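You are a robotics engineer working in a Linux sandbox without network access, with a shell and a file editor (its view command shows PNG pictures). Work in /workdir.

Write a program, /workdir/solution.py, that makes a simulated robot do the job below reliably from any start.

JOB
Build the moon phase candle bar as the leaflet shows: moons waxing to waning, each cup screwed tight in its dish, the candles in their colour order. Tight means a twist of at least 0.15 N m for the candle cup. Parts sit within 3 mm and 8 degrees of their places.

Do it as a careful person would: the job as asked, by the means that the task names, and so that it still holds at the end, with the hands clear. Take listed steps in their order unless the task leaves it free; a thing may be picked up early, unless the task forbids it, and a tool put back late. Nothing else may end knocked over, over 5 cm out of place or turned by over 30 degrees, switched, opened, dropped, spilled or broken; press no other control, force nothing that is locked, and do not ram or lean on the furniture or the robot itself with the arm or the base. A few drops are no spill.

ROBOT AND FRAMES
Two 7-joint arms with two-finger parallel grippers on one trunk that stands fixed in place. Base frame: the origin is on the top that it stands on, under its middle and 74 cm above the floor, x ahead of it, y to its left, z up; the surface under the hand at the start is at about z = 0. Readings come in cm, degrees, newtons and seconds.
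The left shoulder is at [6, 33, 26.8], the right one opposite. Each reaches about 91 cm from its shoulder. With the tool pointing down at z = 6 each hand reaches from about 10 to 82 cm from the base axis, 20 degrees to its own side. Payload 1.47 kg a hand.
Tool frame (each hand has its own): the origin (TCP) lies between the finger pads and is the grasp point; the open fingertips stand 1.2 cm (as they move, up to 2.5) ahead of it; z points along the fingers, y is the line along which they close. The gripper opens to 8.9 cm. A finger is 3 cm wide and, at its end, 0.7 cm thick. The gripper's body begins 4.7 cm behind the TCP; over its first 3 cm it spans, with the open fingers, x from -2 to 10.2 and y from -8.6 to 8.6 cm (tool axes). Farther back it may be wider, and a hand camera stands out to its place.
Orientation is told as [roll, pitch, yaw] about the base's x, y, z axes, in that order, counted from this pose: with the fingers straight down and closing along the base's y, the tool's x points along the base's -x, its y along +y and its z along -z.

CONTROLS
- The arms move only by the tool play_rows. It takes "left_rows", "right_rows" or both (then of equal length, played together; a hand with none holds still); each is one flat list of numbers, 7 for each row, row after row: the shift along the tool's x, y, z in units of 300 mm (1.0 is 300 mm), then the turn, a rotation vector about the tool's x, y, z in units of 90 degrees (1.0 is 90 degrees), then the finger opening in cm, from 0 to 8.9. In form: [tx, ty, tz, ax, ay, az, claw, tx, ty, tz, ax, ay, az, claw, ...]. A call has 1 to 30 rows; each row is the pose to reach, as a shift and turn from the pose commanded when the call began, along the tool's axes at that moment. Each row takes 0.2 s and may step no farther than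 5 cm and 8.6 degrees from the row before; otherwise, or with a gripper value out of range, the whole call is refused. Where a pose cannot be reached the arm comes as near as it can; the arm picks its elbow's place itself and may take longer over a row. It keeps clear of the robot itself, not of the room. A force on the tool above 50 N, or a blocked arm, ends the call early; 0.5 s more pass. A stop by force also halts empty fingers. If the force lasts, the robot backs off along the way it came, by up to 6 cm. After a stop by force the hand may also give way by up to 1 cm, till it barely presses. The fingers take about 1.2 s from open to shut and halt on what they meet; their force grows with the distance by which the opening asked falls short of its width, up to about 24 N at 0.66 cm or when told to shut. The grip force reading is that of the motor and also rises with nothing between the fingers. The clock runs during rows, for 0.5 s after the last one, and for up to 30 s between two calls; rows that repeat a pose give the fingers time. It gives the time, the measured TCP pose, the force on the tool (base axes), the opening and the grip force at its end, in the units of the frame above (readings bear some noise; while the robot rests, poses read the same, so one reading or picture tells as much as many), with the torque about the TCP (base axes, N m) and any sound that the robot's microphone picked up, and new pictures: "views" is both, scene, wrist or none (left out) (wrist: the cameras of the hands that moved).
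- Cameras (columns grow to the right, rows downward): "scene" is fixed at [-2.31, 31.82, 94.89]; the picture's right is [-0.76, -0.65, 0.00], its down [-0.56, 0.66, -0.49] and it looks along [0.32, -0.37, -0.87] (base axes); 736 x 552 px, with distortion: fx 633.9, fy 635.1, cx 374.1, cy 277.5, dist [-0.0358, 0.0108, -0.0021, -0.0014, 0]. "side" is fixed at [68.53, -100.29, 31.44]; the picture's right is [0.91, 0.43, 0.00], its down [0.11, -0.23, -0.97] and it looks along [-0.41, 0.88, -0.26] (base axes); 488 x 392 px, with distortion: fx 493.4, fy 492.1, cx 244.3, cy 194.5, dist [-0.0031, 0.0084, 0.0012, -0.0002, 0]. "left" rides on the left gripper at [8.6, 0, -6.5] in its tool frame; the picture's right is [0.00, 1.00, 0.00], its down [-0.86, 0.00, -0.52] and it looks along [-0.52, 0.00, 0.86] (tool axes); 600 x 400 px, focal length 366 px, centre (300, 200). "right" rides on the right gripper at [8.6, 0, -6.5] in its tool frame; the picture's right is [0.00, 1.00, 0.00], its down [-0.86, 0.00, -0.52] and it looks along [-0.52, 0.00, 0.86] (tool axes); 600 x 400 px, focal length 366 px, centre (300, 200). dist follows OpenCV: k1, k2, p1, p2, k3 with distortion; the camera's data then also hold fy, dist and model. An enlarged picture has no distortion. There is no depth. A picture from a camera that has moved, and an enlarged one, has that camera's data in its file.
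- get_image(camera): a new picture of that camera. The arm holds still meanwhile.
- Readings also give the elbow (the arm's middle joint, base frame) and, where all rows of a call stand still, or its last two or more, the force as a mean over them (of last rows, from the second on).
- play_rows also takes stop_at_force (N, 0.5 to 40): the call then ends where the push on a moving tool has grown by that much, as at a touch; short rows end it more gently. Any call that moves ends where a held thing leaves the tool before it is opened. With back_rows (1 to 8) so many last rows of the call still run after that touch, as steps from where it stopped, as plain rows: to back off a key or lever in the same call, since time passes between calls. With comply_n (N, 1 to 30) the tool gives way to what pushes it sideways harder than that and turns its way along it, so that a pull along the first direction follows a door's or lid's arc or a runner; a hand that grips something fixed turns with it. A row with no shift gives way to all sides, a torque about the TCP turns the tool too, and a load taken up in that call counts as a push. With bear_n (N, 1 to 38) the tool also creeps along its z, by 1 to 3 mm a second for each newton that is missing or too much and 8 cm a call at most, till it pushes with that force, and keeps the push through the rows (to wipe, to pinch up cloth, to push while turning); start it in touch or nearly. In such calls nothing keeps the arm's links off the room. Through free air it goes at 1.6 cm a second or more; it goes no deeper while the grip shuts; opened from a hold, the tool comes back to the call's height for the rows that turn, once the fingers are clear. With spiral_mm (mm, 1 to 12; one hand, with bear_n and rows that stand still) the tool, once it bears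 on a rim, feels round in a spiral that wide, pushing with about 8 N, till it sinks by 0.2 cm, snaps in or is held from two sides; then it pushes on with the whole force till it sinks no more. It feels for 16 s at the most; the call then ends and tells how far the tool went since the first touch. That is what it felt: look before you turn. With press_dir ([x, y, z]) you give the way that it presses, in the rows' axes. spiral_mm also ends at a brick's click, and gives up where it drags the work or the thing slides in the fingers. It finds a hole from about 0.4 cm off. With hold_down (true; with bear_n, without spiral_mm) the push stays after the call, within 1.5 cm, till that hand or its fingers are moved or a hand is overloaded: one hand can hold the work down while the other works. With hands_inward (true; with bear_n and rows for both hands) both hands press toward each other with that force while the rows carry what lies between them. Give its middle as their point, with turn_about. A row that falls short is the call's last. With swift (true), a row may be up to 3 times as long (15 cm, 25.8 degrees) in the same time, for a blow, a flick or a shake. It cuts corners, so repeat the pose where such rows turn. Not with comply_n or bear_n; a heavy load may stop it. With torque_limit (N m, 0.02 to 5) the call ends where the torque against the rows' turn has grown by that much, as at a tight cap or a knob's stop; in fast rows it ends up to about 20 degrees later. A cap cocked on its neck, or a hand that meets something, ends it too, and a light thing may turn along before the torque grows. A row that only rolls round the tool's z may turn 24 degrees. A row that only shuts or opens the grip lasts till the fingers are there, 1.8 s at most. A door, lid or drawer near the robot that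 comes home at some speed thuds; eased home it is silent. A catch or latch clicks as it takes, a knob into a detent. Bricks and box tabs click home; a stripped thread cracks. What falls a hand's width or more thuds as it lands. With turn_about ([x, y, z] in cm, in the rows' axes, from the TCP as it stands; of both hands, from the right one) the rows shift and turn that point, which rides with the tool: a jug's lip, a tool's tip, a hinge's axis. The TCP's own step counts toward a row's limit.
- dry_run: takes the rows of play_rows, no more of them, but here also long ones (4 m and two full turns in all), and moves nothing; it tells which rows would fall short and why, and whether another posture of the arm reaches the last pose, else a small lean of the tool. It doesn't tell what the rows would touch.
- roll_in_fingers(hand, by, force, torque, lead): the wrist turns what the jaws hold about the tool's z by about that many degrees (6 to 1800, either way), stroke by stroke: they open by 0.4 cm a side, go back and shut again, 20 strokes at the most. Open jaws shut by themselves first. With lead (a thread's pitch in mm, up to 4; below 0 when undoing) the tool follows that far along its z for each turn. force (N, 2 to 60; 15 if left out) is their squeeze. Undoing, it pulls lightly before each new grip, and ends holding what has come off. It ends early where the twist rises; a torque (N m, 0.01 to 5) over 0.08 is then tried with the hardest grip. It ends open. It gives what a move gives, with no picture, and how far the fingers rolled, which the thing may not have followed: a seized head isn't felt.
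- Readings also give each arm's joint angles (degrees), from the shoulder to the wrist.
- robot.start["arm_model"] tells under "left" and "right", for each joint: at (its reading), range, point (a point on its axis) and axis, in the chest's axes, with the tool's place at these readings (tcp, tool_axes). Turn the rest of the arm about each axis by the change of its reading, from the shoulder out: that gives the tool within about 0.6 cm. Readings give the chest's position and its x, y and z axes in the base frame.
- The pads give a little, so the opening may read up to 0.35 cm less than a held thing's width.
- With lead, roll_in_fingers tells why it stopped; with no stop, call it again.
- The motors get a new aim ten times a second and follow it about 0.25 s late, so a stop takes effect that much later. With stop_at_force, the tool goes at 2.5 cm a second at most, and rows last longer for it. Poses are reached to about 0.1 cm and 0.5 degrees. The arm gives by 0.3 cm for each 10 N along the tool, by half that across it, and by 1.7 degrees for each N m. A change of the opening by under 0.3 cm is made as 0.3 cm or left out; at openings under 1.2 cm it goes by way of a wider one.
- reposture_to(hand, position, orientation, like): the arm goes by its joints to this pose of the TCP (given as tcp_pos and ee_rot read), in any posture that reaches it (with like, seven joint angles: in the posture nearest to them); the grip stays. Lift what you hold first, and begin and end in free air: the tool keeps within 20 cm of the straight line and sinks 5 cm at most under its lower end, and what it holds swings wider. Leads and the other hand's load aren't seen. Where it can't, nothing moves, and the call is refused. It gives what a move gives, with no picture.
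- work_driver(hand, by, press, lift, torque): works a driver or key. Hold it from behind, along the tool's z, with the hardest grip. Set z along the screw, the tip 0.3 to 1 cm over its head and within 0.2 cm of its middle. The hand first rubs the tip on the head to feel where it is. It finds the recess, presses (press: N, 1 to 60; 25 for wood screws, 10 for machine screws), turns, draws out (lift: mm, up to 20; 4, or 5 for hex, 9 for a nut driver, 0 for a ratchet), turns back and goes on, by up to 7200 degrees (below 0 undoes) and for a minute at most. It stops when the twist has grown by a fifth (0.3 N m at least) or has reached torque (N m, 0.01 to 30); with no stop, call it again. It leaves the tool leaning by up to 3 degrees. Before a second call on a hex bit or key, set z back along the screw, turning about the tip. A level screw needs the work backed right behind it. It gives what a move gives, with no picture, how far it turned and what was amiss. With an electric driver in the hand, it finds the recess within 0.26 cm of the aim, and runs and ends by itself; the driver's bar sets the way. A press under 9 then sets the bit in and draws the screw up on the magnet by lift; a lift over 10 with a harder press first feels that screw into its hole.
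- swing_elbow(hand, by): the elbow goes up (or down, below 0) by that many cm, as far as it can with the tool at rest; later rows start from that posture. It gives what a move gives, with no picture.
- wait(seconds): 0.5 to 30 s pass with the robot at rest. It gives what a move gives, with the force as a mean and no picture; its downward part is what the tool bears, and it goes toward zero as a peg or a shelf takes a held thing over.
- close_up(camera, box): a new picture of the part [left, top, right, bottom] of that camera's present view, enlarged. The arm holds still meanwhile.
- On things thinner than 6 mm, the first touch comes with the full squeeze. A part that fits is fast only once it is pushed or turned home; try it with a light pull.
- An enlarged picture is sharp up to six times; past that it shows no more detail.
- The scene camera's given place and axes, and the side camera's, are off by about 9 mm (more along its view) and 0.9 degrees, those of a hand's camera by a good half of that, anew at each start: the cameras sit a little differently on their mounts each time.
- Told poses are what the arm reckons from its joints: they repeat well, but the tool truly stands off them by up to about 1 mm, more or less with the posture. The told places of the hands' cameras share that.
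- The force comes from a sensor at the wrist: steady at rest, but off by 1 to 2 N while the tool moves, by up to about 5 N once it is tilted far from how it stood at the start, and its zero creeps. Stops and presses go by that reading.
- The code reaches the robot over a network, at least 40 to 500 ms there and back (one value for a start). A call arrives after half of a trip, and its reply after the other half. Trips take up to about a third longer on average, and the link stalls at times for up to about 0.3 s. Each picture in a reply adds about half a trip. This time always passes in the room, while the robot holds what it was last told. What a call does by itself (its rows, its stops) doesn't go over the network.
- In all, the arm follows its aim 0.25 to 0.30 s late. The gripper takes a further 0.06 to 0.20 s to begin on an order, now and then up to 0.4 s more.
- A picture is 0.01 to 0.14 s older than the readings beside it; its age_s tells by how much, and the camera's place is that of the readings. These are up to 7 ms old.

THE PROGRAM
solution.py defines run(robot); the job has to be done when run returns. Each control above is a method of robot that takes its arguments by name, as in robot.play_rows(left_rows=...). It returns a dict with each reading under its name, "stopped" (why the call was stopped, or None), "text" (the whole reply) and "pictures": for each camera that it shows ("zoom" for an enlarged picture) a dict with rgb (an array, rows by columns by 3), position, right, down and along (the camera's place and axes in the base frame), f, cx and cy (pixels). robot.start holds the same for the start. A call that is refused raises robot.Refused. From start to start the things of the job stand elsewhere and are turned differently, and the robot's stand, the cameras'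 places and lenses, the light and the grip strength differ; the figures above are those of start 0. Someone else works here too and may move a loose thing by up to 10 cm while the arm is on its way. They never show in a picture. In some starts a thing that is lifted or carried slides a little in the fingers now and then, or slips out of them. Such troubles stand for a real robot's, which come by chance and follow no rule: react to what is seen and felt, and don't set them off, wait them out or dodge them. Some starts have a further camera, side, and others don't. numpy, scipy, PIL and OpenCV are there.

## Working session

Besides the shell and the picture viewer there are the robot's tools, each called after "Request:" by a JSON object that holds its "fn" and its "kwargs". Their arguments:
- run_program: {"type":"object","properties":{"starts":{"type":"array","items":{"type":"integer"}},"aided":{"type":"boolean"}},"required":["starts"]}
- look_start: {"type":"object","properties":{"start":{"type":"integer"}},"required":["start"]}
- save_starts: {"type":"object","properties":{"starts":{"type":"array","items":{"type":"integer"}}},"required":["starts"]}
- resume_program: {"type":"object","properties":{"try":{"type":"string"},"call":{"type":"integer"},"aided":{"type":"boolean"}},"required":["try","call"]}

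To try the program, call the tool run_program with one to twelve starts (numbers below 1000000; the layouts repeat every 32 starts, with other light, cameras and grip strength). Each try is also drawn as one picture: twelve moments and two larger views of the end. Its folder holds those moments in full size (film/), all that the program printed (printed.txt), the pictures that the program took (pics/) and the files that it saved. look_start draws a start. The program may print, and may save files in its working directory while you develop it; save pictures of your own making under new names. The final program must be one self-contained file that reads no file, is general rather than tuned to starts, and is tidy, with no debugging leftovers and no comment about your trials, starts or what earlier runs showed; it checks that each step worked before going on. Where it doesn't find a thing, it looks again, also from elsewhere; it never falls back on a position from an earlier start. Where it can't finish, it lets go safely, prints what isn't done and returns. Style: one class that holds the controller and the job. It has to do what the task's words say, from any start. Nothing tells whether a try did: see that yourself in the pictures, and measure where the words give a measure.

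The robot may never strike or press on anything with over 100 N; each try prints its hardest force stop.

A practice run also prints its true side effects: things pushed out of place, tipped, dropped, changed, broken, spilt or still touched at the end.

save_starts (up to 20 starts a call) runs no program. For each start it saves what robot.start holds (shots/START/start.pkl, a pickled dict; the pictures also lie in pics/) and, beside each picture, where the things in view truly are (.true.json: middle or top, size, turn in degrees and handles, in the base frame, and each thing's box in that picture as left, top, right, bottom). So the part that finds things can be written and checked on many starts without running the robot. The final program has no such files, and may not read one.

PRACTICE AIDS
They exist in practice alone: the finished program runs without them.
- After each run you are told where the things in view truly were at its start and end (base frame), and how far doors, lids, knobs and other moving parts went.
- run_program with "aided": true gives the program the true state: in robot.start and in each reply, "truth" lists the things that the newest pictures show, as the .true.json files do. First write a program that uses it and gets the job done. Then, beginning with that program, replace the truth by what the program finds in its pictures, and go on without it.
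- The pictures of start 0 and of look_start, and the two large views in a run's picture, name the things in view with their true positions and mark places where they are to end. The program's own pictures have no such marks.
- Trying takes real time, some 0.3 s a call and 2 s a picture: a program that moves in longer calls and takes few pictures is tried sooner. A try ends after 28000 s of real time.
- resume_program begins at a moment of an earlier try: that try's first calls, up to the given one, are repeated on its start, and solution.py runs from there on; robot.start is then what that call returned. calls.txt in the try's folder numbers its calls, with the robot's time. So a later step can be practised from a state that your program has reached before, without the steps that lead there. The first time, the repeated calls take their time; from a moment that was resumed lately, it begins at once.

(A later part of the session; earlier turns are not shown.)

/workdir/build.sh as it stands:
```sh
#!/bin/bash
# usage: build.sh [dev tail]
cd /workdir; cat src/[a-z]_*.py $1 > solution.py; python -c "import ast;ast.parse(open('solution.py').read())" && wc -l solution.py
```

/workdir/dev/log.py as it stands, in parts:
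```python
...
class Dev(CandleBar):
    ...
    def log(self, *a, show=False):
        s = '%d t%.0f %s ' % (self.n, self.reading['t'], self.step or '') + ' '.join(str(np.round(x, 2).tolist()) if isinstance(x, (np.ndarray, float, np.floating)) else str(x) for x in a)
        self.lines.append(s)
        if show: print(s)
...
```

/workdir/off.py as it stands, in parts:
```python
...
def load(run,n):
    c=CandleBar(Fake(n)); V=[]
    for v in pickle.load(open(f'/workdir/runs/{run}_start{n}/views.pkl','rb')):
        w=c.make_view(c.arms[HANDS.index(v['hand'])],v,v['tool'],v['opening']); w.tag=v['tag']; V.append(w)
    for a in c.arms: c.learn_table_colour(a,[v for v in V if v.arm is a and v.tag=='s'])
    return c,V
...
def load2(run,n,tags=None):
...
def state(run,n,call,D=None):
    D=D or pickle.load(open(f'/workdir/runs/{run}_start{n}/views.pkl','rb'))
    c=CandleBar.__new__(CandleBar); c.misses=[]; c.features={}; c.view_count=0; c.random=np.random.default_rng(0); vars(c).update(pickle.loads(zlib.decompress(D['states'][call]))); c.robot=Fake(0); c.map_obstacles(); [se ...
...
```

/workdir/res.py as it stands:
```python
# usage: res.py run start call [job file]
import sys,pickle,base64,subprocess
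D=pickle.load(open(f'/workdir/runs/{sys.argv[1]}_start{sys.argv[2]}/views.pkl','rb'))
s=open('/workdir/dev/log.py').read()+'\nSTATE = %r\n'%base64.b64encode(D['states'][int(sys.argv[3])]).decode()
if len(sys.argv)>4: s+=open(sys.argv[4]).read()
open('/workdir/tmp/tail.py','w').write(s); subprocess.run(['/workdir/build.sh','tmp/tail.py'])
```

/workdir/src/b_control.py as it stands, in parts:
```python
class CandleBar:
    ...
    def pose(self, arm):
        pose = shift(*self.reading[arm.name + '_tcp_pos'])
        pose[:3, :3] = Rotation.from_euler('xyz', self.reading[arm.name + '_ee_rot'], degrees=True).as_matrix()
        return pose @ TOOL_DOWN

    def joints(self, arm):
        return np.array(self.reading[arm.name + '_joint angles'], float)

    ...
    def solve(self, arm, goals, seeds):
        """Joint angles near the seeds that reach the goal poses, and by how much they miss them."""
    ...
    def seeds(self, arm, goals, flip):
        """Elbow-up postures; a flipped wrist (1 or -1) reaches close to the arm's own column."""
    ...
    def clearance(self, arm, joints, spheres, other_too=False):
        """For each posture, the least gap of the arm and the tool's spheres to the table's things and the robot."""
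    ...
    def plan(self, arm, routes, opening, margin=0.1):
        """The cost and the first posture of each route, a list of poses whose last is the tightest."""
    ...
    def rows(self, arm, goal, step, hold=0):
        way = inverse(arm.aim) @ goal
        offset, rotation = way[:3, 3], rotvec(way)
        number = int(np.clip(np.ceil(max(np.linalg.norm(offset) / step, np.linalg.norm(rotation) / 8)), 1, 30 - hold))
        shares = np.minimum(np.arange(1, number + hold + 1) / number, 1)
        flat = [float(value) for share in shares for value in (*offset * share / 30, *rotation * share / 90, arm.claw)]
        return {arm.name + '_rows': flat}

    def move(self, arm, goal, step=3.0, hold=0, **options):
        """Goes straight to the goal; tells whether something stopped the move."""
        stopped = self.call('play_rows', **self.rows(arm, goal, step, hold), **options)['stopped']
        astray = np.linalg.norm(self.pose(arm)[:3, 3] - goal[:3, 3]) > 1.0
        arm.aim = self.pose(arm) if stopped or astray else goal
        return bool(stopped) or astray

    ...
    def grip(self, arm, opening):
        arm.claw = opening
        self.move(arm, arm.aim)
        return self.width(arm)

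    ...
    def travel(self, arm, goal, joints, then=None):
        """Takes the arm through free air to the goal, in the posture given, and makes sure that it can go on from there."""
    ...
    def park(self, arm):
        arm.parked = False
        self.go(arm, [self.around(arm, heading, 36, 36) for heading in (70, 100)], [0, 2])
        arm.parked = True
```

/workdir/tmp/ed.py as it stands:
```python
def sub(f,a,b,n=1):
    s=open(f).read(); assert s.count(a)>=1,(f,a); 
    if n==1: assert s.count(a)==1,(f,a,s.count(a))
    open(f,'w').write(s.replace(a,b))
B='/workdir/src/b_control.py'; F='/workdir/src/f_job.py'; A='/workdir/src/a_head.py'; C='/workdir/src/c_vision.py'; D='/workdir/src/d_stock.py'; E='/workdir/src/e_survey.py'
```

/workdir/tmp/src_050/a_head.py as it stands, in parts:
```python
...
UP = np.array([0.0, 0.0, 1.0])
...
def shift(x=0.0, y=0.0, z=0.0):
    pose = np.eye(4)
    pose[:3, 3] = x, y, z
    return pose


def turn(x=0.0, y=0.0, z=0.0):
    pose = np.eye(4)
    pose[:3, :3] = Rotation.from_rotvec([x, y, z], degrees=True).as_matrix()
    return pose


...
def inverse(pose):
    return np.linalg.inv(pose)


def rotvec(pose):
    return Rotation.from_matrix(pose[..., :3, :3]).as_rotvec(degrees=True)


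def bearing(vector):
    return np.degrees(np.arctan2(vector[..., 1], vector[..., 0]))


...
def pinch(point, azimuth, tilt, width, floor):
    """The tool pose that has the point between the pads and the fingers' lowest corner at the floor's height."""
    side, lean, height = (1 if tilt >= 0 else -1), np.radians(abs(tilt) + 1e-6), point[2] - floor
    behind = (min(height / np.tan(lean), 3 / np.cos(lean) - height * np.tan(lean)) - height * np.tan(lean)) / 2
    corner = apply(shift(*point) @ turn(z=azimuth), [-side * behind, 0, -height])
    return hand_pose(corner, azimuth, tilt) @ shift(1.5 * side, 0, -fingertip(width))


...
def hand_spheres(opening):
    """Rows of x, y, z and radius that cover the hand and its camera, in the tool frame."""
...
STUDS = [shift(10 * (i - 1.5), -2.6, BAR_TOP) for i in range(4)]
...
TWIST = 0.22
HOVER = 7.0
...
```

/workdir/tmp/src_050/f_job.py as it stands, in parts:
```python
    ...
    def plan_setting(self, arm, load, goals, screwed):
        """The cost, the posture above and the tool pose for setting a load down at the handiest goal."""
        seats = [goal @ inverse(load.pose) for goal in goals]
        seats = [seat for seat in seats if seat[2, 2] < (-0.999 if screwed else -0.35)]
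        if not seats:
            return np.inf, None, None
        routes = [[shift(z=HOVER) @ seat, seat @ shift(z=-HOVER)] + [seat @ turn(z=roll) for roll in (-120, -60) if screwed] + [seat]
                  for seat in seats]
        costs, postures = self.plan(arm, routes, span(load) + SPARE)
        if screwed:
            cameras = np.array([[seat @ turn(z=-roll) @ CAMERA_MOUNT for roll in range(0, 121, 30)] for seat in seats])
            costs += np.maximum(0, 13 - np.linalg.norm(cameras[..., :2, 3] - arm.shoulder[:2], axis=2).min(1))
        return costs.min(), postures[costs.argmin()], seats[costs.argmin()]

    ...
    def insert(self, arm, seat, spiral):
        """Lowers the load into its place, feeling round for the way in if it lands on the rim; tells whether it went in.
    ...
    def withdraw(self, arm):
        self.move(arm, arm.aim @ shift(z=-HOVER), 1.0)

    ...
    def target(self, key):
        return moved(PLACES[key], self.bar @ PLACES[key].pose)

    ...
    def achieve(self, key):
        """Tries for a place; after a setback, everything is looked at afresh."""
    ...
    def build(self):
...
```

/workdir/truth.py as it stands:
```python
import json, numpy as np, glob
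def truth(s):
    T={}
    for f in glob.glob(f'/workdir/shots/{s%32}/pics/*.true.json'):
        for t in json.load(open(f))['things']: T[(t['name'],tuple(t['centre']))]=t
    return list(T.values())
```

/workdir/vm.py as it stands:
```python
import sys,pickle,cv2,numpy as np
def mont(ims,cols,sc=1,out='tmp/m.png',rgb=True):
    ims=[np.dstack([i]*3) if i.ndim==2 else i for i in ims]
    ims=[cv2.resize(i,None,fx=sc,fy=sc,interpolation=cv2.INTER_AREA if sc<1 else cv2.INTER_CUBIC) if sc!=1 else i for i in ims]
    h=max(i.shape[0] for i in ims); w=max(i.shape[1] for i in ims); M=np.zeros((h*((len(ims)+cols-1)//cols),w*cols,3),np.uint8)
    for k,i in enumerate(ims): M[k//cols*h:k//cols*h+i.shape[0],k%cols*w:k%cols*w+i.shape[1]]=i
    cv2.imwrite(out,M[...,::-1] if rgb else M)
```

```bash
cd /workdir; cat > tmp/rolls.py <<'EOF'
import glob,re
rows=[]
for f in sorted(glob.glob('runs/0[345]*_start*/log.txt')):
    L=open(f).read().split('\n')
    for i,l in enumerate(L):
        if 'fingers rolled' in l:
            m=re.search(r"(\d+) t(\d+) (\w+) \[(.*)\] \[([^\]]*)\] q \[([^\]]*)\]",l)
            if not m: continue
            st=L[i-1] if 'stopped roll' in L[i-1] else (L[i-2] if 'stopped roll' in L[i-2] and 'sound' in L[i-1] else '')
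            st=re.sub(r'.*roll_in_fingers ','',st)[:32]
            q=[int(x) for x in m[6].split(',')]
            p=[float(x) for x in m[5].split(',')]
            d=min(((p[0]-6)**2+(abs(p[1])-33)**2)**.5,99)
            rows.append((abs(q[4])>100,f.split('/')[1],m[3],re.findall(r'-?[\d.]+',m[4]),round(d,1),[round(x,1) for x in p],q,st))
print(len(rows), sum(r[0] for r in rows))
for r in rows:
    if r[0] or 'twist' not in r[-1]: print(*r[1:])
EOF
python tmp/rolls.py | cut -c1-170 | tail -70
```

```text
041_start84 cup3 ['129.0', '3'] 18.8 [24.5, -29.7, 6.4] [-77, -34, 68, 161, -132, -43, 88] the twist at the wrist rose to t
041_start85 cup0 ['1020.0', '7'] 37.8 [24.6, -0.2, 6.4] [35, 1, 26, 148, -1, 31, -150] 
041_start85 cup1 ['980.0', '6'] 29.3 [24.4, -10.2, 6.5] [18, 22, 49, 128, -26, 40, -145] 
041_start85 cup2 ['1070.0', '7'] 22.4 [24.1, -19.9, 6.8] [26, 42, 52, 105, -41, 54, -165] 
041_start85 cup3 ['980.0', '6'] 18.0 [23.7, -29.8, 6.4] [-84, -54, 70, 167, -117, -58, 164] 
041_start85 cup3 ['117.0', '3'] 18.2 [23.9, -29.9, 6.4] [-74, -32, 65, 162, -134, -42, 91] the twist at the wrist rose to t
041_start99 cup0 ['640.0', '7'] 17.2 [17.2, -19.9, 6.5] [-29, -29, 60, 163, -139, -40, 156] 
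041_start99 cup0 ['462.0', '8'] 17.6 [17.5, -19.8, 6.4] [-29, -26, 61, 162, -141, -38, 110] the twist at the wrist rose to t
041_start99 cup1 ['970.0', '6'] 26.0 [17.6, -9.8, 6.5] [24, 17, 51, 133, -23, 39, -144] 
041_start99 cup2 ['970.0', '6'] 34.8 [17.8, 0.3, 6.5] [53, -5, 18, 154, 2, 31, -151] 
041_start99 cup3 ['1070.0', '7'] 25.5 [17.7, 10.3, 6.4] [93, -28, -38, 170, -30, 37, -175] 
048_start78 cup2 ['1000.0', '7'] 24.4 [22.3, -14.9, 6.4] [12, -35, 47, 172, 40, 41, 151] 
050_start22 cup0 ['970.0', '6'] 30.7 [18.2, -4.8, 6.5] [23, -17, 47, 160, 24, 33, 147] 
050_start22 cup1 ['980.0', '6'] 22.3 [18.9, -14.8, 6.5] [19, 35, 60, 120, -42, 49, -168] 
050_start22 cup2 ['540.0', '7'] 17.0 [21.2, -25.4, 7.0] [-48, -28, 57, 162, -142, -40, 122] 
050_start22 cup2 ['420.0', '8'] 17.1 [21.3, -25.4, 6.8] [-51, -23, 61, 160, -146, -39, 68] the arm was blocked (hand on som
050_start23 cup0 ['1060.0', '7'] 26.5 [25.5, 15.0, 6.5] [76, -27, -40, 168, -30, 36, -176] 
050_start23 cup1 ['960.0', '6'] 33.7 [25.0, 5.2, 6.6] [52, 8, 11, 138, -1, 34, 158] 
050_start23 cup2 ['970.0', '6'] 33.7 [24.5, -4.9, 6.5] [23, -8, 35, 156, 9, 31, 153] 
050_start23 cup3 ['1000.0', '7'] 25.6 [24.1, -14.8, 6.5] [5, -32, 49, 169, 39, 40, 166] 
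050_start24 cup0 ['1090.0', '7'] 22.9 [19.8, -14.7, 6.6] [17, 36, 61, 120, -43, 50, -169] 
050_start24 cup1 ['940.0', '6'] 17.6 [21.4, -24.5, 6.4] [-50, -30, 60, 163, -137, -40, 155] 
050_start24 cup1 ['148.0', '4'] 17.5 [21.3, -24.4, 6.4] [-22, -13, 44, 159, -163, -32, 53] the twist at the wrist rose to t
050_start24 cup2 ['690.0', '8'] 17.3 [23.3, -34.4, 6.5] [-80, -28, 58, 163, -140, -38, 144] 
050_start24 cup2 ['388.0', '8'] 17.6 [23.5, -34.6, 6.4] [-54, -14, 43, 159, -164, -31, 43] the twist at the wrist rose to t
050_start24 cup3 ['880.0', '6'] 22.3 [25.1, -44.4, 6.5] [-50, -36, 27, 177, 26, 39, 133] 
050_start25 cup0 ['990.0', '7'] 34.1 [26.5, -5.8, 6.4] [15, 14, 46, 135, -19, 36, -149] 
050_start25 cup1 ['1020.0', '7'] 26.7 [26.5, -15.9, 6.4] [1, -28, 47, 168, 35, 37, 166] 
050_start25 cup2 ['1080.0', '7'] 21.7 [26.4, -25.6, 6.5] [-2, -40, 32, 178, 32, 42, 150] 
050_start25 cup3 ['990.0', '7'] 20.5 [26.4, -35.6, 6.7] [-106, -56, 75, 162, -115, -62, 155] 
050_start25 cup3 ['100.0', '3'] 20.5 [26.4, -35.5, 6.7] [-96, -27, 72, 156, -138, -40, 62] the twist at the wrist rose to t
050_start26 cup0 ['980.0', '6'] 19.2 [23.7, 40.4, 6.7] [76, -57, -73, 164, 115, -63, -159] 
050_start26 cup0 ['130.0', '3'] 19.3 [23.8, 40.5, 6.7] [68, -38, -70, 161, 128, -47, -90] the twist at the wrist rose to t
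050_start26 cup1 ['270.0', '8'] 17.6 [23.4, 30.5, 6.5] [-42, -14, 42, 159, -163, -32, 19] 
050_start26 cup1 ['280.0', '8'] 17.5 [23.4, 30.5, 6.5] [-42, -14, 43, 159, -162, -32, 17] 
050_start26 cup1 ['240.0', '8'] 17.5 [23.3, 30.5, 6.4] [-44, -13, 44, 159, -163, -32, 17] 
050_start26 cup1 ['240.0', '8'] 17.5 [23.3, 30.5, 6.3] [-43, -13, 44, 159, -162, -32, 17] 
050_start26 cup1 ['82.0', '4'] 17.7 [23.5, 30.5, 6.3] [-43, -12, 44, 158, -164, -32, 14] the twist at the wrist rose to t
050_start26 cup2 ['980.0', '6'] 21.1 [23.0, 20.4, 6.4] [90, 31, -20, 106, 15, 46, 175] 
050_start26 cup3 ['1060.0', '7'] 27.9 [22.5, 10.5, 6.6] [94, -25, -47, 166, -33, 36, -175] 
050_start27 cup0 ['1030.0', '7'] 28.3 [25.1, -12.1, 6.6] [2, -26, 53, 164, 35, 38, 172] 
050_start27 cup1 ['1060.0', '7'] 21.4 [24.3, -21.8, 6.2] [31, 45, 50, 98, -41, 57, -159] 
050_start27 cup2 ['910.0', '6'] 17.5 [23.4, -31.8, 6.6] [56, -14, -44, 159, 162, -32, -16] 
050_start27 cup2 ['189.0', '4'] 17.6 [23.5, -31.8, 6.5] [96, -48, -68, 166, 122, -54, -133] the twist at the wrist rose to t
050_start27 cup3 ['980.0', '6'] 18.8 [22.6, -41.7, 6.6] [-121, -48, 71, 164, -121, -54, 162] 
050_start27 cup3 ['146.0', '3'] 18.8 [22.6, -41.7, 6.6] [-114, -32, 67, 161, -133, -43, 112] the twist at the wrist rose to t
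050_start28 cup0 ['1040.0', '7'] 36.2 [25.2, -2.4, 6.5] [27, 6, 34, 142, -5, 34, -154] 
050_start28 cup1 ['1070.0', '7'] 27.5 [24.1, -12.2, 6.5] [10, 34, 61, 122, -41, 48, -170] 
050_start28 cup2 ['362.0', '8'] 20.1 [23.0, -22.3, 6.7] [58, -5, -24, 152, 176, -32, 174] the arm has no room for the stro
050_start28 cup2 ['722.0', '7'] 20.2 [23.0, -22.1, 6.6] [-48, -15, 70, 154, -154, -35, 31] the twist at the wrist rose to t
050_start28 cup3 ['550.0', '7'] 16.9 [22.9, -32.6, 6.8] [-74, -27, 58, 162, -142, -39, 132] 
050_start28 cup3 ['522.0', '9'] 17.3 [23.3, -32.6, 6.6] [-50, -14, 44, 159, -163, -33, 34] the twist at the wrist rose to t
050_start29 cup0 ['980.0', '6'] 31.8 [20.6, 4.8, 6.5] [59, -10, 4, 159, 1, 31, -160] 
050_start29 cup1 ['1030.0', '7'] 30.9 [19.3, -5.1, 6.4] [31, 6, 40, 142, -8, 33, -151] 
050_start29 cup2 ['930.0', '6'] 21.8 [18.0, -14.8, 6.4] [29, 28, 49, 121, -30, 45, -136] 
050_start29 cup3 ['31.0', '3'] 13.5 [16.6, -24.6, 6.9] [104, -31, -44, 169, 144, -40, -4] the arm has no room for the stro
050_start29 cup3 ['53.0', '4'] 13.5 [16.6, -24.7, 6.8] [102, -32, -43, 170, 144, -40, -2] the arm has no room for the stro
050_start29 cup3 ['3.0', '3'] 13.5 [16.6, -24.7, 6.9] [114, -41, -51, 172, 134, -46, 10] the arm has no room for the stro
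050_start29 cup3 ['53.0', '4'] 13.5 [16.6, -24.7, 6.9] [106, -36, -47, 170, 141, -42, 2] the arm has no room for the stro
050_start29 cup3 ['14.0', '4'] 13.4 [16.6, -24.7, 6.9] [74, -22, -26, 167, 162, -34, -22] the arm has no room for the stro
050_start30 cup0 ['980.0', '6'] 26.4 [22.6, 12.5, 6.4] [69, 17, 1, 124, 0, 39, 163] 
050_start30 cup1 ['1030.0', '7'] 35.0 [23.2, 2.6, 6.5] [47, -5, 14, 153, 2, 31, -158] 
050_start30 cup2 ['980.0', '6'] 31.1 [23.8, -7.5, 6.4] [16, -15, 43, 160, 18, 33, 149] 
050_start30 cup3 ['940.0', '6'] 24.0 [24.3, -17.5, 6.5] [-65, -61, 81, 155, -111, -67, 149] 
050_start30 cup3 ['146.0', '3'] 24.1 [24.3, -17.4, 6.4] [-63, -50, 82, 154, -116, -58, 107] the twist at the wrist rose to t
050_start31 cup0 ['1020.0', '7'] 28.5 [23.8, 10.7, 6.5] [100, -27, -56, 163, -37, 38, -175] 
050_start31 cup1 ['1020.0', '7'] 37.0 [24.2, 0.8, 6.5] [40, -1, 21, 149, 2, 32, -149] 
050_start31 cup2 ['1040.0', '7'] 30.2 [24.5, -9.1, 6.4] [17, 21, 50, 129, -24, 40, -144] 
050_start31 cup3 ['950.0', '6'] 23.2 [24.7, -19.2, 6.5] [-67, -60, 80, 156, -111, -66, 157] 
050_start31 cup3 ['148.0', '3'] 23.2 [24.6, -19.1, 6.5] [-65, -45, 81, 154, -120, -54, 92] the twist at the wrist rose to t
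```

```bash
cd /workdir; sed -n '545,567p' runs/050_start22/calls.txt | cut -c1-260; ls runs/050_start22 | head; cat > tmp/v22.py <<'EOF'
exec(open('/workdir/off.py').read())
c,V=load2('050',22,('take','fit','circle_bar','look_from'))
W=[v for v in V if 540<=v.n<=612]
print([(v.n,v.tag) for v in W])
ims=[W[0].rgb,W[1].rgb]+[v.rgb for v in W[-8:][::2]]
cv2.imwrite('tmp/v.png',cv2.cvtColor(np.vstack([np.hstack(ims[:3]),np.hstack(ims[3:6])]),cv2.COLOR_RGB2BGR))
D=pickle.load(open('/workdir/runs/050_start22/views.pkl','rb')); print(sorted(D['states']))
c=state('050',22,546); print([ (c.bar@s)[:3,3] for s in STUDS]); print(c.arms[1].limits)
EOF
python tmp/v22.py
```

```text
545 1195.2 s play_rows
546 1197.9 s play_rows
547 1201.6 s reposture_to
548 1203.9 s reposture_to
549 1205.4 s reposture_to
550 1206.7 s reposture_to
551 1209.0 s reposture_to
552 1210.6 s reposture_to
553 1210.8 s dry_run
554 1211.0 s get_image
555 1214.4 s play_rows
556 1216.5 s play_rows
557 1219.4 s play_rows
558 1221.2 s play_rows
559 1282.6 s roll_in_fingers
560 1344.8 s roll_in_fingers
561 1345.8 s play_rows
562 1348.7 s play_rows
563 1350.6 s play_rows
564 1351.8 s play_rows
565 1353.2 s play_rows
566 1354.6 s play_rows
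567 1357.0 s play_rows
calls.txt
film
film.png
log.txt
pics
printed.txt
solution.py
views.pkl
[(542, 'take'), (554, 'fit'), (572, 'look_from'), (574, 'look_from'), (576, 'look_from'), (578, 'look_from'), (580, 'look_from'), (582, 'look_from'), (585, 'look_from'), (587, 'look_from'), (589, 'look_from'), (591, 'look_from'), (593, 'look_from'), (595, 'look_from'), (597, 'look_from'), (599, 'look_from'), (601, 'look_from'), (603, 'look_from'), (605, 'look_from'), (607, 'look_from'), (609, 'look_from'), (611, 'look_from')]
[65, 75, 86, 96, 106, 116, 127, 138, 150, 165, 176, 187, 201, 215, 226, 235, 244, 256, 265, 278, 291, 302, 311, 346, 357, 397, 403, 408, 470, 484, 546, 567, 652, 686, 722, 805, 818, 854, 937, 950, 986, 1069, 1082, 1118, 1201]
[array([18.36, -4.69,  2.2 ]), array([ 18.98, -14.67,   2.2 ]), array([ 19.61, -24.65,   2.2 ]), array([ 20.24, -34.63,   2.2 ])]
[[-175.  175.]
 [-116.  118.]
 [-175.  175.]
 [  -3.  181.]
 [-175.  175.]
 [ -95.  178.]
 [-175.  175.]]
```

View /workdir/tmp/v.png

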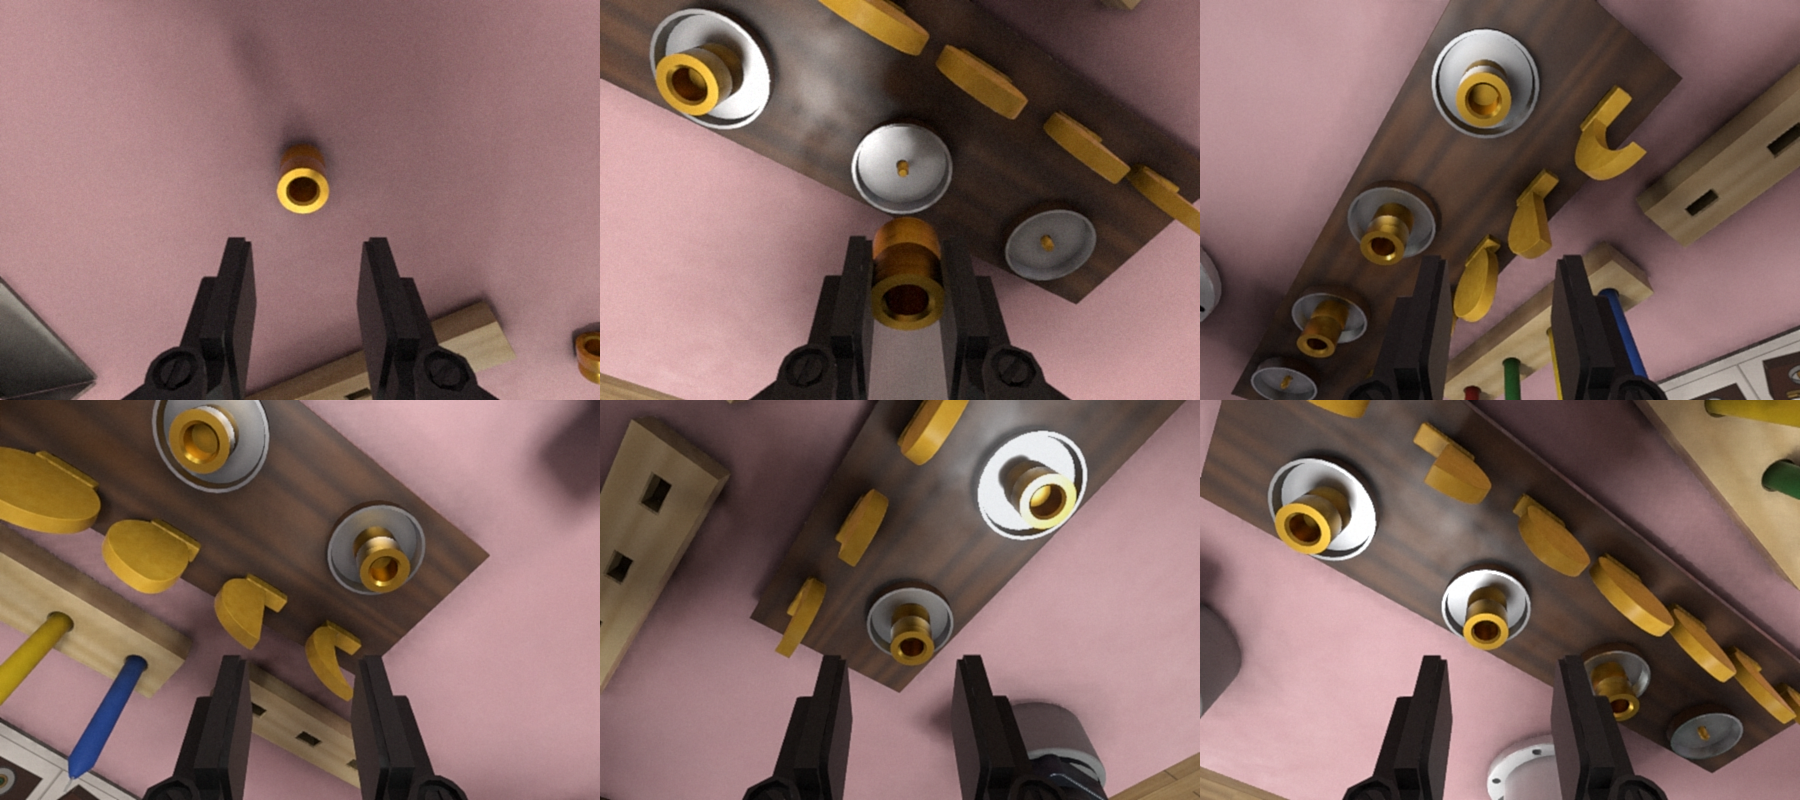

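```bash
cd /workdir; cat > tmp/arc.py <<'EOF'
exec(open('/workdir/off.py').read())
D=pickle.load(open('/workdir/runs/050_start29/views.pkl','rb')); print(sorted(D['states']))
for n,call,key in (29,605,('cup',3)),(22,546,('cup',2)),(22,546,('cup',3)):
    c=state('050',n,call); t=c.target(key); p=t.pose[:3,3]
    print(n,key,p,'d',np.linalg.norm((p-c.arms[1].shoulder)[:2]),'away',bearing(p-c.arms[1].shoulder))
    for arm in c.arms:
        for tilt in (0,20,-20,35,-35):
            az=np.arange(-180,180,15)
            G=[pinch(p+0.75*UP,a,tilt,2.4,p[2]-0.1) for a in az]
            cost,post=c.plan(arm,[[g] for g in G],3.5)
            gap=c.clearance(arm,post,hand_spheres(3.5))
            print(arm.name[0],'%3d'%tilt,' '.join('  . ' if k==np.inf else '%s%3.1f'%('f' if abs(q[4])>100 else ' ',min(g,9.9)) for k,q,g in zip(cost,post,gap)))
    print('     ',' '.join('%4d'%a for a in az))
EOF
python tmp/arc.py
```

```text
[67, 78, 89, 102, 111, 122, 134, 146, 157, 171, 182, 192, 201, 211, 222, 235, 247, 257, 269, 282, 292, 302, 306, 323, 384, 396, 433, 445, 479, 491, 508, 552, 605, 639, 669, 685, 694, 702, 707, 716, 723, 725, 811, 894, 977, 1060, 1068, 1078]
29 ('cup', 3) [ 16.66 -24.57   4.04] d 13.596365718537779 away 38.318909113574016
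l   0   .    .    .    .    .    .    .    .    .    .    .    .    .    .    .    .    .    .    .    .    .    .    .    . 
l  20   .    .    .    .    .    .    .    .    .    .    .    .    .    .    .    .    .    .    .    .    .    .    .    . 
l -20   .    .    .    .    .    .    .    .    .    .    .   0.3  1.0  1.2  1.4  1.4  1.2  1.0  0.5   .    .    .    .    . 
l  35   .    .    .    .    .    .    .    .   0.2   .    .    .    .    .    .    .    .    .    .    .    .   0.3   .    . 
l -35   .    .    .    .    .    .    .    .    .   0.5  1.6  1.9  1.9  1.3  1.0   .    .   1.3  1.3  1.9  0.7   .    .    . 
r   0 f0.3   .    .    .    .    .  f2.0 f1.4 f0.7 f0.7 f1.2 f2.1 f2.4 f1.9 f1.8 f1.7 f1.7 f1.7 f1.7 f1.4 f0.7 f0.7 f1.2 f2.1
r  20 f1.8 f0.7 f0.1 f0.1 f0.7 f1.7 f2.0 f1.9 f1.5 f0.6 f0.2 f0.3   .    .    .    .    .    .  f0.2 f0.2 f0.6 f1.3 f2.3 f2.3
r -20   .    .    .    .    .    .  f0.2 f0.2 f0.6 f1.3 f2.3  2.4  2.6 f2.1 f1.8 f1.6   .   2.0  2.0  1.9 f1.5 f0.6 f0.2 f0.3
r  35  1.9  1.3  1.0  0.7  1.2  1.3  2.0  1.9 f1.7 f0.7   .    .    .    .    .    .    .    .    .    .  f0.3 f1.2  1.6  1.9
r -35   .    .    .    .    .    .    .    .  f0.3  1.2  1.6  1.9  1.9  1.3  1.0   .    .   1.3  1.3  1.9  2.1  0.7   .    . 
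      -180 -165 -150 -135 -120 -105  -90  -75  -60  -45  -30  -15    0   15   30   45   60   75   90  105  120  135  150  165
22 ('cup', 2) [ 19.61 -24.65   4.04] d 15.955365265552206 away 31.498414083155932
l   0   .    .    .    .    .    .    .    .    .    .    .    .    .    .    .    .    .    .    .    .    .    .    .    . 
l  20   .    .    .    .    .   0.2  1.3  1.0   .    .    .    .    .    .    .    .    .    .    .    .    .   0.8  1.5  0.4
l -20   .    .    .    .    .    .    .    .    .   0.8  1.8   .    .    .   1.4  1.6  1.6  1.6  2.0  1.0   .    .    .    . 
l  35  0.8  0.6  0.5  0.5  0.7  1.1  1.5  1.8  0.5   .    .    .    .    .    .    .    .    .    .    .    .    .   1.1  1.2
l -35   .    .    .    .    .    .    .    .    .    .   1.1   .    .    .   0.5  0.8   .    .   1.2  1.6  0.5   .    .    . 
r   0 f1.2   .    .    .  f0.7 f1.8 f2.0 f1.8 f1.8 f2.0 f2.3 f3.1 f3.2 f3.4 f2.5 f2.2 f1.8 f1.8 f2.0 f1.8 f1.8 f2.0 f2.3 f3.1
r  20  3.0  2.6  2.0  1.6  1.6  1.6 f2.0 f1.8 f1.8 f2.0 f2.3 f1.6   .    .    .    .    .  f1.3 f2.0 f1.7 f1.6 f1.6 f1.8 f2.3
r -20   .    .    .    .    .  f1.3 f2.0 f1.7 f1.6 f1.6  1.8   .    .    .   1.4  1.6  1.6  1.6  2.0  1.8 f1.8 f2.0 f2.3 f1.6
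r  35  1.9 f1.9 f1.3 f0.8  0.8  1.1  1.6  1.8 f1.8 f1.8 f1.6   .    .    .    .    .    .  f0.4 f1.7 f1.3 f0.8  0.8  1.1  1.6
r -35   .    .    .    .    .  f0.4 f1.7 f0.8   .    .   1.1   .    .    .   0.5  0.8   .    .   1.2  1.6  1.8 f1.8 f1.6   . 
      -180 -165 -150 -135 -120 -105  -90  -75  -60  -45  -30  -15    0   15   30   45   60   75   90  105  120  135  150  165
22 ('cup', 3) [ 20.24 -34.63   4.04] d 14.328487763640098 away -6.587984250251478
l   0   .    .    .    .    .    .    .    .    .    .    .    .    .    .    .    .    .    .    .    .    .    .    .    . 
l  20   .    .    .    .    .    .    .    .    .    .    .    .    .    .    .    .    .    .    .    .    .    .    .    . 
l -20   .    .    .    .    .    .    .    .    .    .    .    .   2.0  1.8  0.6  1.1   .    .    .    .    .    .    .    . 
l  35   .    .    .    .   0.4  0.9   .    .    .    .    .    .    .    .    .    .    .    .    .    .    .    .    .    . 
l -35   .    .    .    .    .    .    .    .    .    .    .    .    .   1.9   .   0.8   .    .    .    .    .    .    .    . 
r   0   .    .  f0.6 f2.0 f1.7 f1.3 f1.3 f1.8 f1.8 f2.2 f2.5 f2.5 f2.2 f2.2 f2.2 f2.0 f1.7 f1.3 f1.3 f1.8 f1.8 f0.9   .    . 
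r  20  0.9 f1.4 f2.0 f1.6 f1.6 f1.9 f1.2 f0.8 f1.0   .    .    .    .    .    .  f0.8 f0.8 f1.2 f2.0 f1.8 f1.6 f1.6 f1.5 f0.9
r -20   .    .    .  f0.8 f0.8 f1.2 f2.0  1.8 f1.6  1.6 f2.2 f2.4 f3.0 f2.3  0.6  1.6  1.6 f1.9 f1.2 f0.8 f1.0   .    .    . 
r  35  1.9  1.9  1.1  0.8  0.8 f1.2 f1.0 f0.1 f0.2   .    .    .    .    .    .  f0.2 f0.1 f1.0 f1.7  1.1  0.8  0.8  1.1  1.6
r -35   .    .    .  f0.2 f0.1  1.0  1.7  1.1  0.8  0.8  1.1  1.6  1.9  1.9   .   0.8   .    .   1.0 f0.1   .    .    .    . 
      -180 -165 -150 -135 -120 -105  -90  -75  -60  -45  -30  -15    0   15   30   45   60   75   90  105  120  135  150  165
```

```bash
cd /workdir; cat > tmp/job_e.py <<'EOF'

def fresh(c):
    for a in c.arms: a.aim, a.parked, a.claw = c.pose(a), False, 8.9
def say(r): return ' | '.join(l[:170] for l in r['text'].split('\n') if not l.startswith(('left', 'right', 'chest', 't:', 'truth')))[:330]
def arc_rows(c, arm, p, angle, step):
    n = int(np.ceil(abs(angle) / step)); flat = []
    for s in np.arange(1, n + 1) / n:
        way = inverse(arm.aim) @ shift(*p) @ turn(z=angle * s) @ shift(*-p) @ arm.aim
        flat += [*way[:3, 3] / 30, *rotvec(way) / 90, arm.claw]
    return {arm.name + '_rows': [float(v) for v in flat]}, arm.aim @ way
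def job(c):
    fresh(c); p = c.target(('cup', 3)).pose[:3, 3]
    c.park(c.arms[0])
    for ai, tilt, az, flip in (1, 0, 45, 1), (1, 0, 45, -1), (1, -20, 30, 0), (1, -20, 30, 1), (1, 20, -150, 1), (0, -20, 45, 0):
        arm = c.arms[ai]
        try:
            g = pinch(p + 0.75 * UP, az, tilt, 2.4, p[2] - 0.1)
            q = c.seeds(arm, g[None], flip); q = c.solve(arm, g[None], q)[0]; h = g @ shift(z=-HOVER); qh = c.solve(arm, h[None], q)[0]
            print('==', arm.name, tilt, az, flip, q[0].round().astype(int), c.clearance(arm, q, hand_spheres(3.5)).round(1))
            c.grip(arm, 3.5); c.travel(arm, h, qh[0], then=g); print('down', c.move(arm, g, 1.0, stop_at_force=8), c.joints(arm).round().astype(int))
            for ang in (-100, 100):
                print(' dry', ang, say(c.call('dry_run', **arc_rows(c, arm, p, ang, 8)[0])))
            for ang in (-40, 80, -80, 80, -40):
                rows, goal = arc_rows(c, arm, p, ang, 8); t = c.reading['t']; r = c.call('play_rows', **rows); arm.aim = goal
                e = inverse(goal) @ c.pose(arm)
                print(' ', ang, r['stopped'], '%.1fs' % (r['t'] - t), e[:3, 3].round(2), rotvec(e).round(1), c.joints(arm).round().astype(int))
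                if r['stopped']: arm.aim = c.pose(arm); break
        except Setback as e: print('setback', e)
        if c.pose(arm)[2, 3] < 10: c.withdraw(arm)
EOF
python res.py 050 29 67 tmp/job_e.py
```

```text
1635 solution.py
```

Request:
{"fn": "run_program", "kwargs": {"starts": [29]}}

```text
start 29: the program ran to its end; ended at 196 s after 100 calls; force stops 0; side effects: none; picture: runs/051_start29/film.png
truly, at the start (base frame, cm): candle bar middle [21.1, -10.5, 1.7], turned -97.0 degrees; crescent moon middle [34.2, 13.2, 4.1], turned -91.0 degrees; half moon middle [34.6, -39.9, 4.1], turned 90.0 degrees; gibbous moon middle [34.4, 24.4, 4.1], turned -91.0 degrees; full moon middle [34.3, 19.4, 4.1], turned -91.0 degrees; gibbous moon middle [34.6, -34.0, 4.1], turned -90.0 degrees; half moon middle [34.1, 8.7, 4.1], turned 89.0 degrees; crescent moon middle [34.6, -27.0, 4.1], turned -90.0 degrees; drip dish middle [42.9, 11.6, 0.6], turned 52.0 degrees; drip dish middle [6.1, 19.0, 0.6], turned -32.0 degrees; drip dish middle [9.4, -48.9, 0.6], turned -120.0 degrees; drip dish middle [23.4, -43.8, 0.6], turned 43.0 degrees; chime candle middle [34.0, -10.9, 5.6], turned -93.0 degrees; chime candle middle [34.3, -5.7, 5.6], turned -93.0 degrees; chime candle middle [33.8, -16.1, 5.6], turned -93.0 degrees; chime candle middle [34.5, -0.5, 5.6], turned -93.0 degrees
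truly, at the end (base frame, cm): candle bar middle [21.1, -10.5, 1.7], turned -97.0 degrees; crescent moon middle [34.2, 13.2, 4.1], turned -91.0 degrees; half moon middle [34.6, -39.9, 4.1], turned 90.0 degrees; gibbous moon middle [34.4, 24.4, 4.1], turned -91.0 degrees; full moon middle [34.3, 19.4, 4.1], turned -91.0 degrees; gibbous moon middle [34.6, -34.0, 4.1], turned -90.0 degrees; half moon middle [34.1, 8.7, 4.1], turned 89.0 degrees; crescent moon middle [34.6, -27.0, 4.1], turned -90.0 degrees; drip dish middle [42.9, 11.6, 0.6], turned 52.0 degrees; drip dish middle [6.1, 19.0, 0.6], turned -32.0 degrees; drip dish middle [9.4, -48.9, 0.6], turned -120.0 degrees; drip dish middle [23.4, -43.8, 0.6], turned 43.0 degrees; chime candle middle [34.0, -10.9, 5.6], turned -93.0 degrees; chime candle middle [34.3, -5.7, 5.6], turned -93.0 degrees; chime candle middle [33.8, -16.1, 5.6], turned -93.0 degrees; chime candle middle [34.5, -0.5, 5.6], turned -93.0 degrees
68  152  -35 -107]
  80 None 2.9s [-0.01  0.06  0.  ] [ 0.2  0.1 -0.2] [ 113  -40  -54  171  134  -46 -162]
  -40 None 1.9s [ 0.01 -0.01  0.  ] [-0.1 -0.   0.3] [ 103  -31  -47  169  143  -39 -134]
== right 0 45 -1 [   7  -18   22  166 -167  -32  152] [1.6]
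setback the arm cannot get there
== right -20 30 0 [ 18 -36  20 174  14  62  -7] [3.8]
down False [ 17 -38  22 175  16  62  -8]
 dry -100 
 dry 100 every row is in reach
  -40 None 2.8s [ 0.   -0.01 -0.01] [0.2 0.  0.2] [  7 -43  18 178  24  64  14]
  80 None 2.9s [0.03 0.03 0.05] [-0.  -0.  -0.1] [ 30 -41  25 177   9  60 -30]
  -80 None 2.9s [ 0.02 -0.04 -0.01] [0.1 0.  0. ] [  7 -42  18 178  24  64  14]
  80 None 3.0s [0.01 0.01 0.03] [ 0.1 -0.  -0.1] [ 30 -41  24 177   9  60 -30]
  -40 None 1.9s [-0.01 -0.01 -0.04] [ 0.2 -0.  -0.1] [ 17 -38  22 175  16  62  -8]
== right -20 30 1 [140 -75 -83 159 122 -79 -96] [3.7]
down False [ 139  -62  -84  157  128  -70 -104]
 dry -100 
 dry 100 every row is in reach
  -40 None 2.9s [-0.03  0.04 -0.01] [0.  0.1 0. ] [120 -57 -81 159 134 -59 -85]
  80 None 3.0s [-0.   -0.03  0.04] [ 0.2 -0.1 -0.4] [ 154  -61  -85  160  124  -75 -125]
  -80 None 2.9s [-0.01 -0.06 -0.  ] [-0.   0.3  0.2] [120 -54 -81 158 136 -57 -87]
  80 None 3.0s [ 0.01  0.02 -0.  ] [ 0.2 -0.2 -0.1] [ 154  -61  -85  160  124  -75 -125]
  -40 None 1.9s [ 0.08 -0.    0.02] [-0.2 -0.1  0.1] [ 139  -58  -85  156  130  -67 -106]
== right 20 -150 1 [140 -75 -83 159 122 -79  84] [0.]
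down False [139 -62 -85 157 128 -70  77]
 dry -100 
 dry 100 every row is in reach
  -40 None 2.7s [-0.02 -0.04  0.02] [-0.1 -0.1 -0.1] [120 -58 -81 159 133 -60  96]
  80 None 2.9s [0.03 0.01 0.03] [-0.1  0.1 -0.1] [154 -61 -85 160 123 -75  56]
  -80 None 3.0s [0.03 0.03 0.01] [ 0.  -0.2  0.2] [120 -54 -81 158 136 -57  92]
  80 None 2.9s [-0.02  0.03 -0.  ] [-0.2  0.1  0. ] [154 -61 -85 160 123 -75  56]
  -40 None 1.9s [-0.02 -0.03  0.05] [ 0.1 -0.2 -0.1] [139 -58 -85 157 130 -67  74]
== left -20 45 0 [ 69  29   6 109  26  35  99] [1.3]
down False [ 69  29   7 109  26  34  99]
 dry -100 
 dry 100 
  -40 None 3.5s [ 0.   -0.01  0.  ] [-0.1  0.2 -0.1] [63 38 12 93 15 55 69]
  80 None 3.1s [-0.04  0.04 -0.03] [ 0.   0.1 -0.2] [ 85  26  -6 118  24  18 143]
  -80 None 2.9s [0.02 0.   0.07] [0.1 0.  0.2] [62 38 13 93 14 55 69]
  80 None 3.1s [-0.06  0.05 -0.07] [0.1 0.  0.1] [ 84  25  -5 118  24  18 143]
  -40 None 1.9s [-0.01 -0.01  0.01] [-0.2 -0.   0.2] [ 67  29   9 110  24  34 100]
done 0 calls 162 t 196.2 real 290 cpu 5 MB 205
```

```bash
cd /workdir; head -12 runs/051_start29/printed.txt; grep -v "^$" runs/051_start29/log.txt | head -30 | cut -c1-250
```

```text
== right 0 45 1 [  69  -19  -24  166  165  -32 -167] [1.7]
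down False [  93  -26  -41  168  150  -36 -145]
 dry -100 
 dry 100 
  -40 None 2.7s [ 0.02 -0.04 -0.03] [-0.1  0.2 -0.1] [  81  -22  -32  167  159  -34 -116]
  80 None 3.0s [-0.02  0.06 -0.01] [-0.   0.3  0.1] [ 112  -40  -53  172  134  -45 -162]
  -80 None 2.9s [0.   0.01 0.02] [-0.2  0.1  0.2] [  91  -25  -39  168  152  -35 -107]
  80 None 2.9s [-0.01  0.06  0.  ] [ 0.2  0.1 -0.2] [ 113  -40  -54  171  134  -46 -162]
  -40 None 1.9s [ 0.01 -0.01  0.  ] [-0.1 -0.   0.3] [ 103  -31  -47  169  143  -39 -134]
== right 0 45 -1 [   7  -18   22  166 -167  -32  152] [1.6]
setback the arm cannot get there
== right -20 30 0 [ 18 -36  20 174  14  62  -7] [3.8]
70 t7 moon0 vias 2
87 t39 moon0 vias 1
92 t52 moon0 REFUSED reposture_to it found no way there; nothing moved
93 t54 moon0 REFUSED reposture_to it found no way there; nothing moved
94 t56 moon0 REFUSED reposture_to it found no way there; nothing moved
95 t58 moon0 REFUSED reposture_to it found no way there; nothing moved
96 t60 moon0 REFUSED reposture_to it found no way there; nothing moved
96 t60 moon0 BLOCKED right the arm cannot get there [4, -32, 21, 161, -162, -49, 140] -> [2, -33, 22, 161, -165, -51, 146]
112 t90 moon0 vias 1
140 t147 moon0 vias 2
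146 t162 moon0 vias 2
```

```bash
cd /workdir; cat > tmp/rolls2.py <<'EOF'
import glob,re,collections
T=collections.Counter(); out=[]
for f in sorted(glob.glob('runs/0[2345]*_start*/log.txt')):
    L=open(f).read().split('\n'); tot=0; step=None
    for i,l in enumerate(L):
        if ' lower ' in l: tot=0
        if 'fingers rolled' in l:
            m=re.search(r"fingers rolled: (-?[\d.]+)",l); tot+=float(m[1])
            st=' '.join(x for x in L[i-2:i] if 'stopped roll' in x and x.split()[0]==l.split()[0])
            if 'twist' in st:
                T['ok' if tot>900 else 'early']+=1
                if tot<=1000 or tot>1200: out.append((f.split('/')[1],l.split()[2],tot))
            if float(m[1])<0 or tot>1500: out.append((f.split('/')[1],l.split()[2],'neg/long',tot))
print(T,out)
EOF
python tmp/rolls2.py; grep -h "twist" runs/050_start2[345]/log.txt | cut -c1-200 | head -5
```

```text
Counter({'ok': 177}) [('025_start6', 'cup1', 'neg/long', 1980.0), ('031_start19', 'cup3', 'neg/long', 1700.0), ('031_start19', 'cup3', 'neg/long', 1700.0), ('031_start19', 'cup3', 'neg/long', 1620.0)]
349 t646 cup0 stopped roll_in_fingers the twist at the wrist rose to the torque asked for [25.51, 15.05, 6.52] F [0.0, -0.5, -0.3] w 3.48
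409 t829 cup1 stopped roll_in_fingers the twist at the wrist rose to the torque asked for [24.97, 5.16, 6.47] F [0.3, -0.3, -0.2] w 3.48
479 t1023 cup2 stopped roll_in_fingers the twist at the wrist rose to the torque asked for [24.45, -4.82, 6.44] F [-0.3, -0.5, -0.2] w 3.48
556 t1229 cup3 stopped roll_in_fingers the twist at the wrist rose to the torque asked for [24.04, -14.8, 6.44] F [-0.2, 0.0, 0.0] w 3.48
343 t683 cup0 stopped roll_in_fingers the twist at the wrist rose to the torque asked for [19.77, -14.75, 6.5] F [0.3, -0.4, 0.4] w 3.48
```

```bash
cd /workdir; cp -r src tmp/src_051; cat > tmp/e1.py <<'EOF'
exec(open('/workdir/tmp/ed.py').read())
sub(B,"np.linalg.norm(rotation) / 8))","np.linalg.norm(rotation) / min(8, 16 * step)))")
sub(F,"for roll in (-120, -60) if screwed]","for roll in range(-120, 0, 30) if screwed]")
EOF
python tmp/e1.py
cat > res2.py <<'EOF'
# usage: res2.py jobfile run:start:call ...   (begins at the start, with the state saved after get_bearings)
import sys,pickle,base64,subprocess,zlib
S={}
sys.path.insert(0,'/workdir')
for a in sys.argv[2:]:
    run,n,call=a.split(':'); D=pickle.load(open(f'/workdir/runs/{run}_start{n}/views.pkl','rb'))
    z=D['states'][int(call) or min(D['states'])]; d=pickle.loads(zlib.decompress(z))
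    S[round(float(d['arms'][0].at.sum()+2*d['arms'][1].at.sum()),1)]=(int(n),base64.b64encode(z).decode())
s=open('/workdir/dev/log.py').read()+'\nSTATES = %r\n'%S+'''
run0 = run
def run(robot):
    global STATE, N
    m = robot.start['arm_model']; k = sum(m['left']['at']) + 2 * sum(m['right']['at'])
    N, STATE = STATES[min(STATES, key=lambda s: abs(s - k))]
    run0(robot)
def fresh(c):
    for a in c.arms: a.aim, a.parked, a.claw = c.pose(a), False, 8.9
    c.park(c.arms[0])
'''+open(sys.argv[1]).read()
open('/workdir/tmp/tail.py','w').write(s); subprocess.run(['/workdir/build.sh','tmp/tail.py'])
EOF
cat > tmp/job_f.py <<'EOF'

def wr(c, arm): return 'T', np.array(c.reading[arm.name + '_wrist_torque']).round(3).tolist(), 'F', np.array(c.reading[arm.name + '_ft_force'])
def screw_tight(c, arm):
    seat, rolled = arm.aim, 0
    c.log('seat', seat[:3, 3], 'az', bearing(seat[:3, 0]), c.joints(arm).round(), show=True)
    c.grip(arm, 3.5)
    for a in (-160, 60):
        c.log('dry', a, [l[:200] for l in c.call('dry_run', **c.rows(arm, seat @ turn(z=a), 1.0))['text'].split('\n') if 'short' in l or 'reach' in l], show=True)
    while rolled < 1500:
        stroke = next(a for a in range(120, -1, -20) if 'fall short' not in c.call('dry_run', **c.rows(arm, seat @ turn(z=-a), 1.0))['text'])
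        start = seat @ turn(z=-stroke) @ shift(z=-0.05)
        s1 = c.move(arm, start); w = c.grip(arm, 1.6); w0 = wr(c, arm)
        s2 = c.move(arm, seat, 0.5 if rolled < 800 else 0.25, torque_limit=TWIST)
        a = rotvec(inverse(start) @ c.pose(arm))[2]; rolled += a
        c.log('stroke', stroke, s1, s2, w, a, rolled, (c.pose(arm) - seat)[:3, 3], *w0, *wr(c, arm), show=s2 or rolled < 130)
        if s2: break
        c.grip(arm, 3.5)
    c.call('wait', seconds=0.5); c.log('rest', *wr(c, arm), show=True)
    if c.step == 'cup3':
        c.grip(arm, 3.5); c.move(arm, seat @ turn(z=-60)); c.grip(arm, 1.6); c.log('regrip', *wr(c, arm), show=True)
        for k in range(8):
            c.move(arm, arm.aim @ turn(z=1.5), 0.1); c.log('more', 1.5 * k + 1.5, *wr(c, arm), show=True)
    c.grip(arm, 3.5); c.move(arm, seat @ turn(z=-40))
    r = c.call('roll_in_fingers', hand=arm.name, by=40, force=20, torque=TWIST, lead=1.0); arm.aim = c.pose(arm)
    c.log('final', r['fingers rolled'], r['stopped'], (c.pose(arm) - seat)[:3, 3], rotvec(inverse(seat) @ c.pose(arm)), show=True)
    return True
Dev.screw_tight = screw_tight
def job(c):
    fresh(c)
    for i in {29: [3], 22: [2, 3]}[N]:
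        c.achieve(('dish', i)); c.achieve(('cup', i))
EOF
python res2.py tmp/job_f.py 050:29:0 050:22:0
```

```text
1647 solution.py
```

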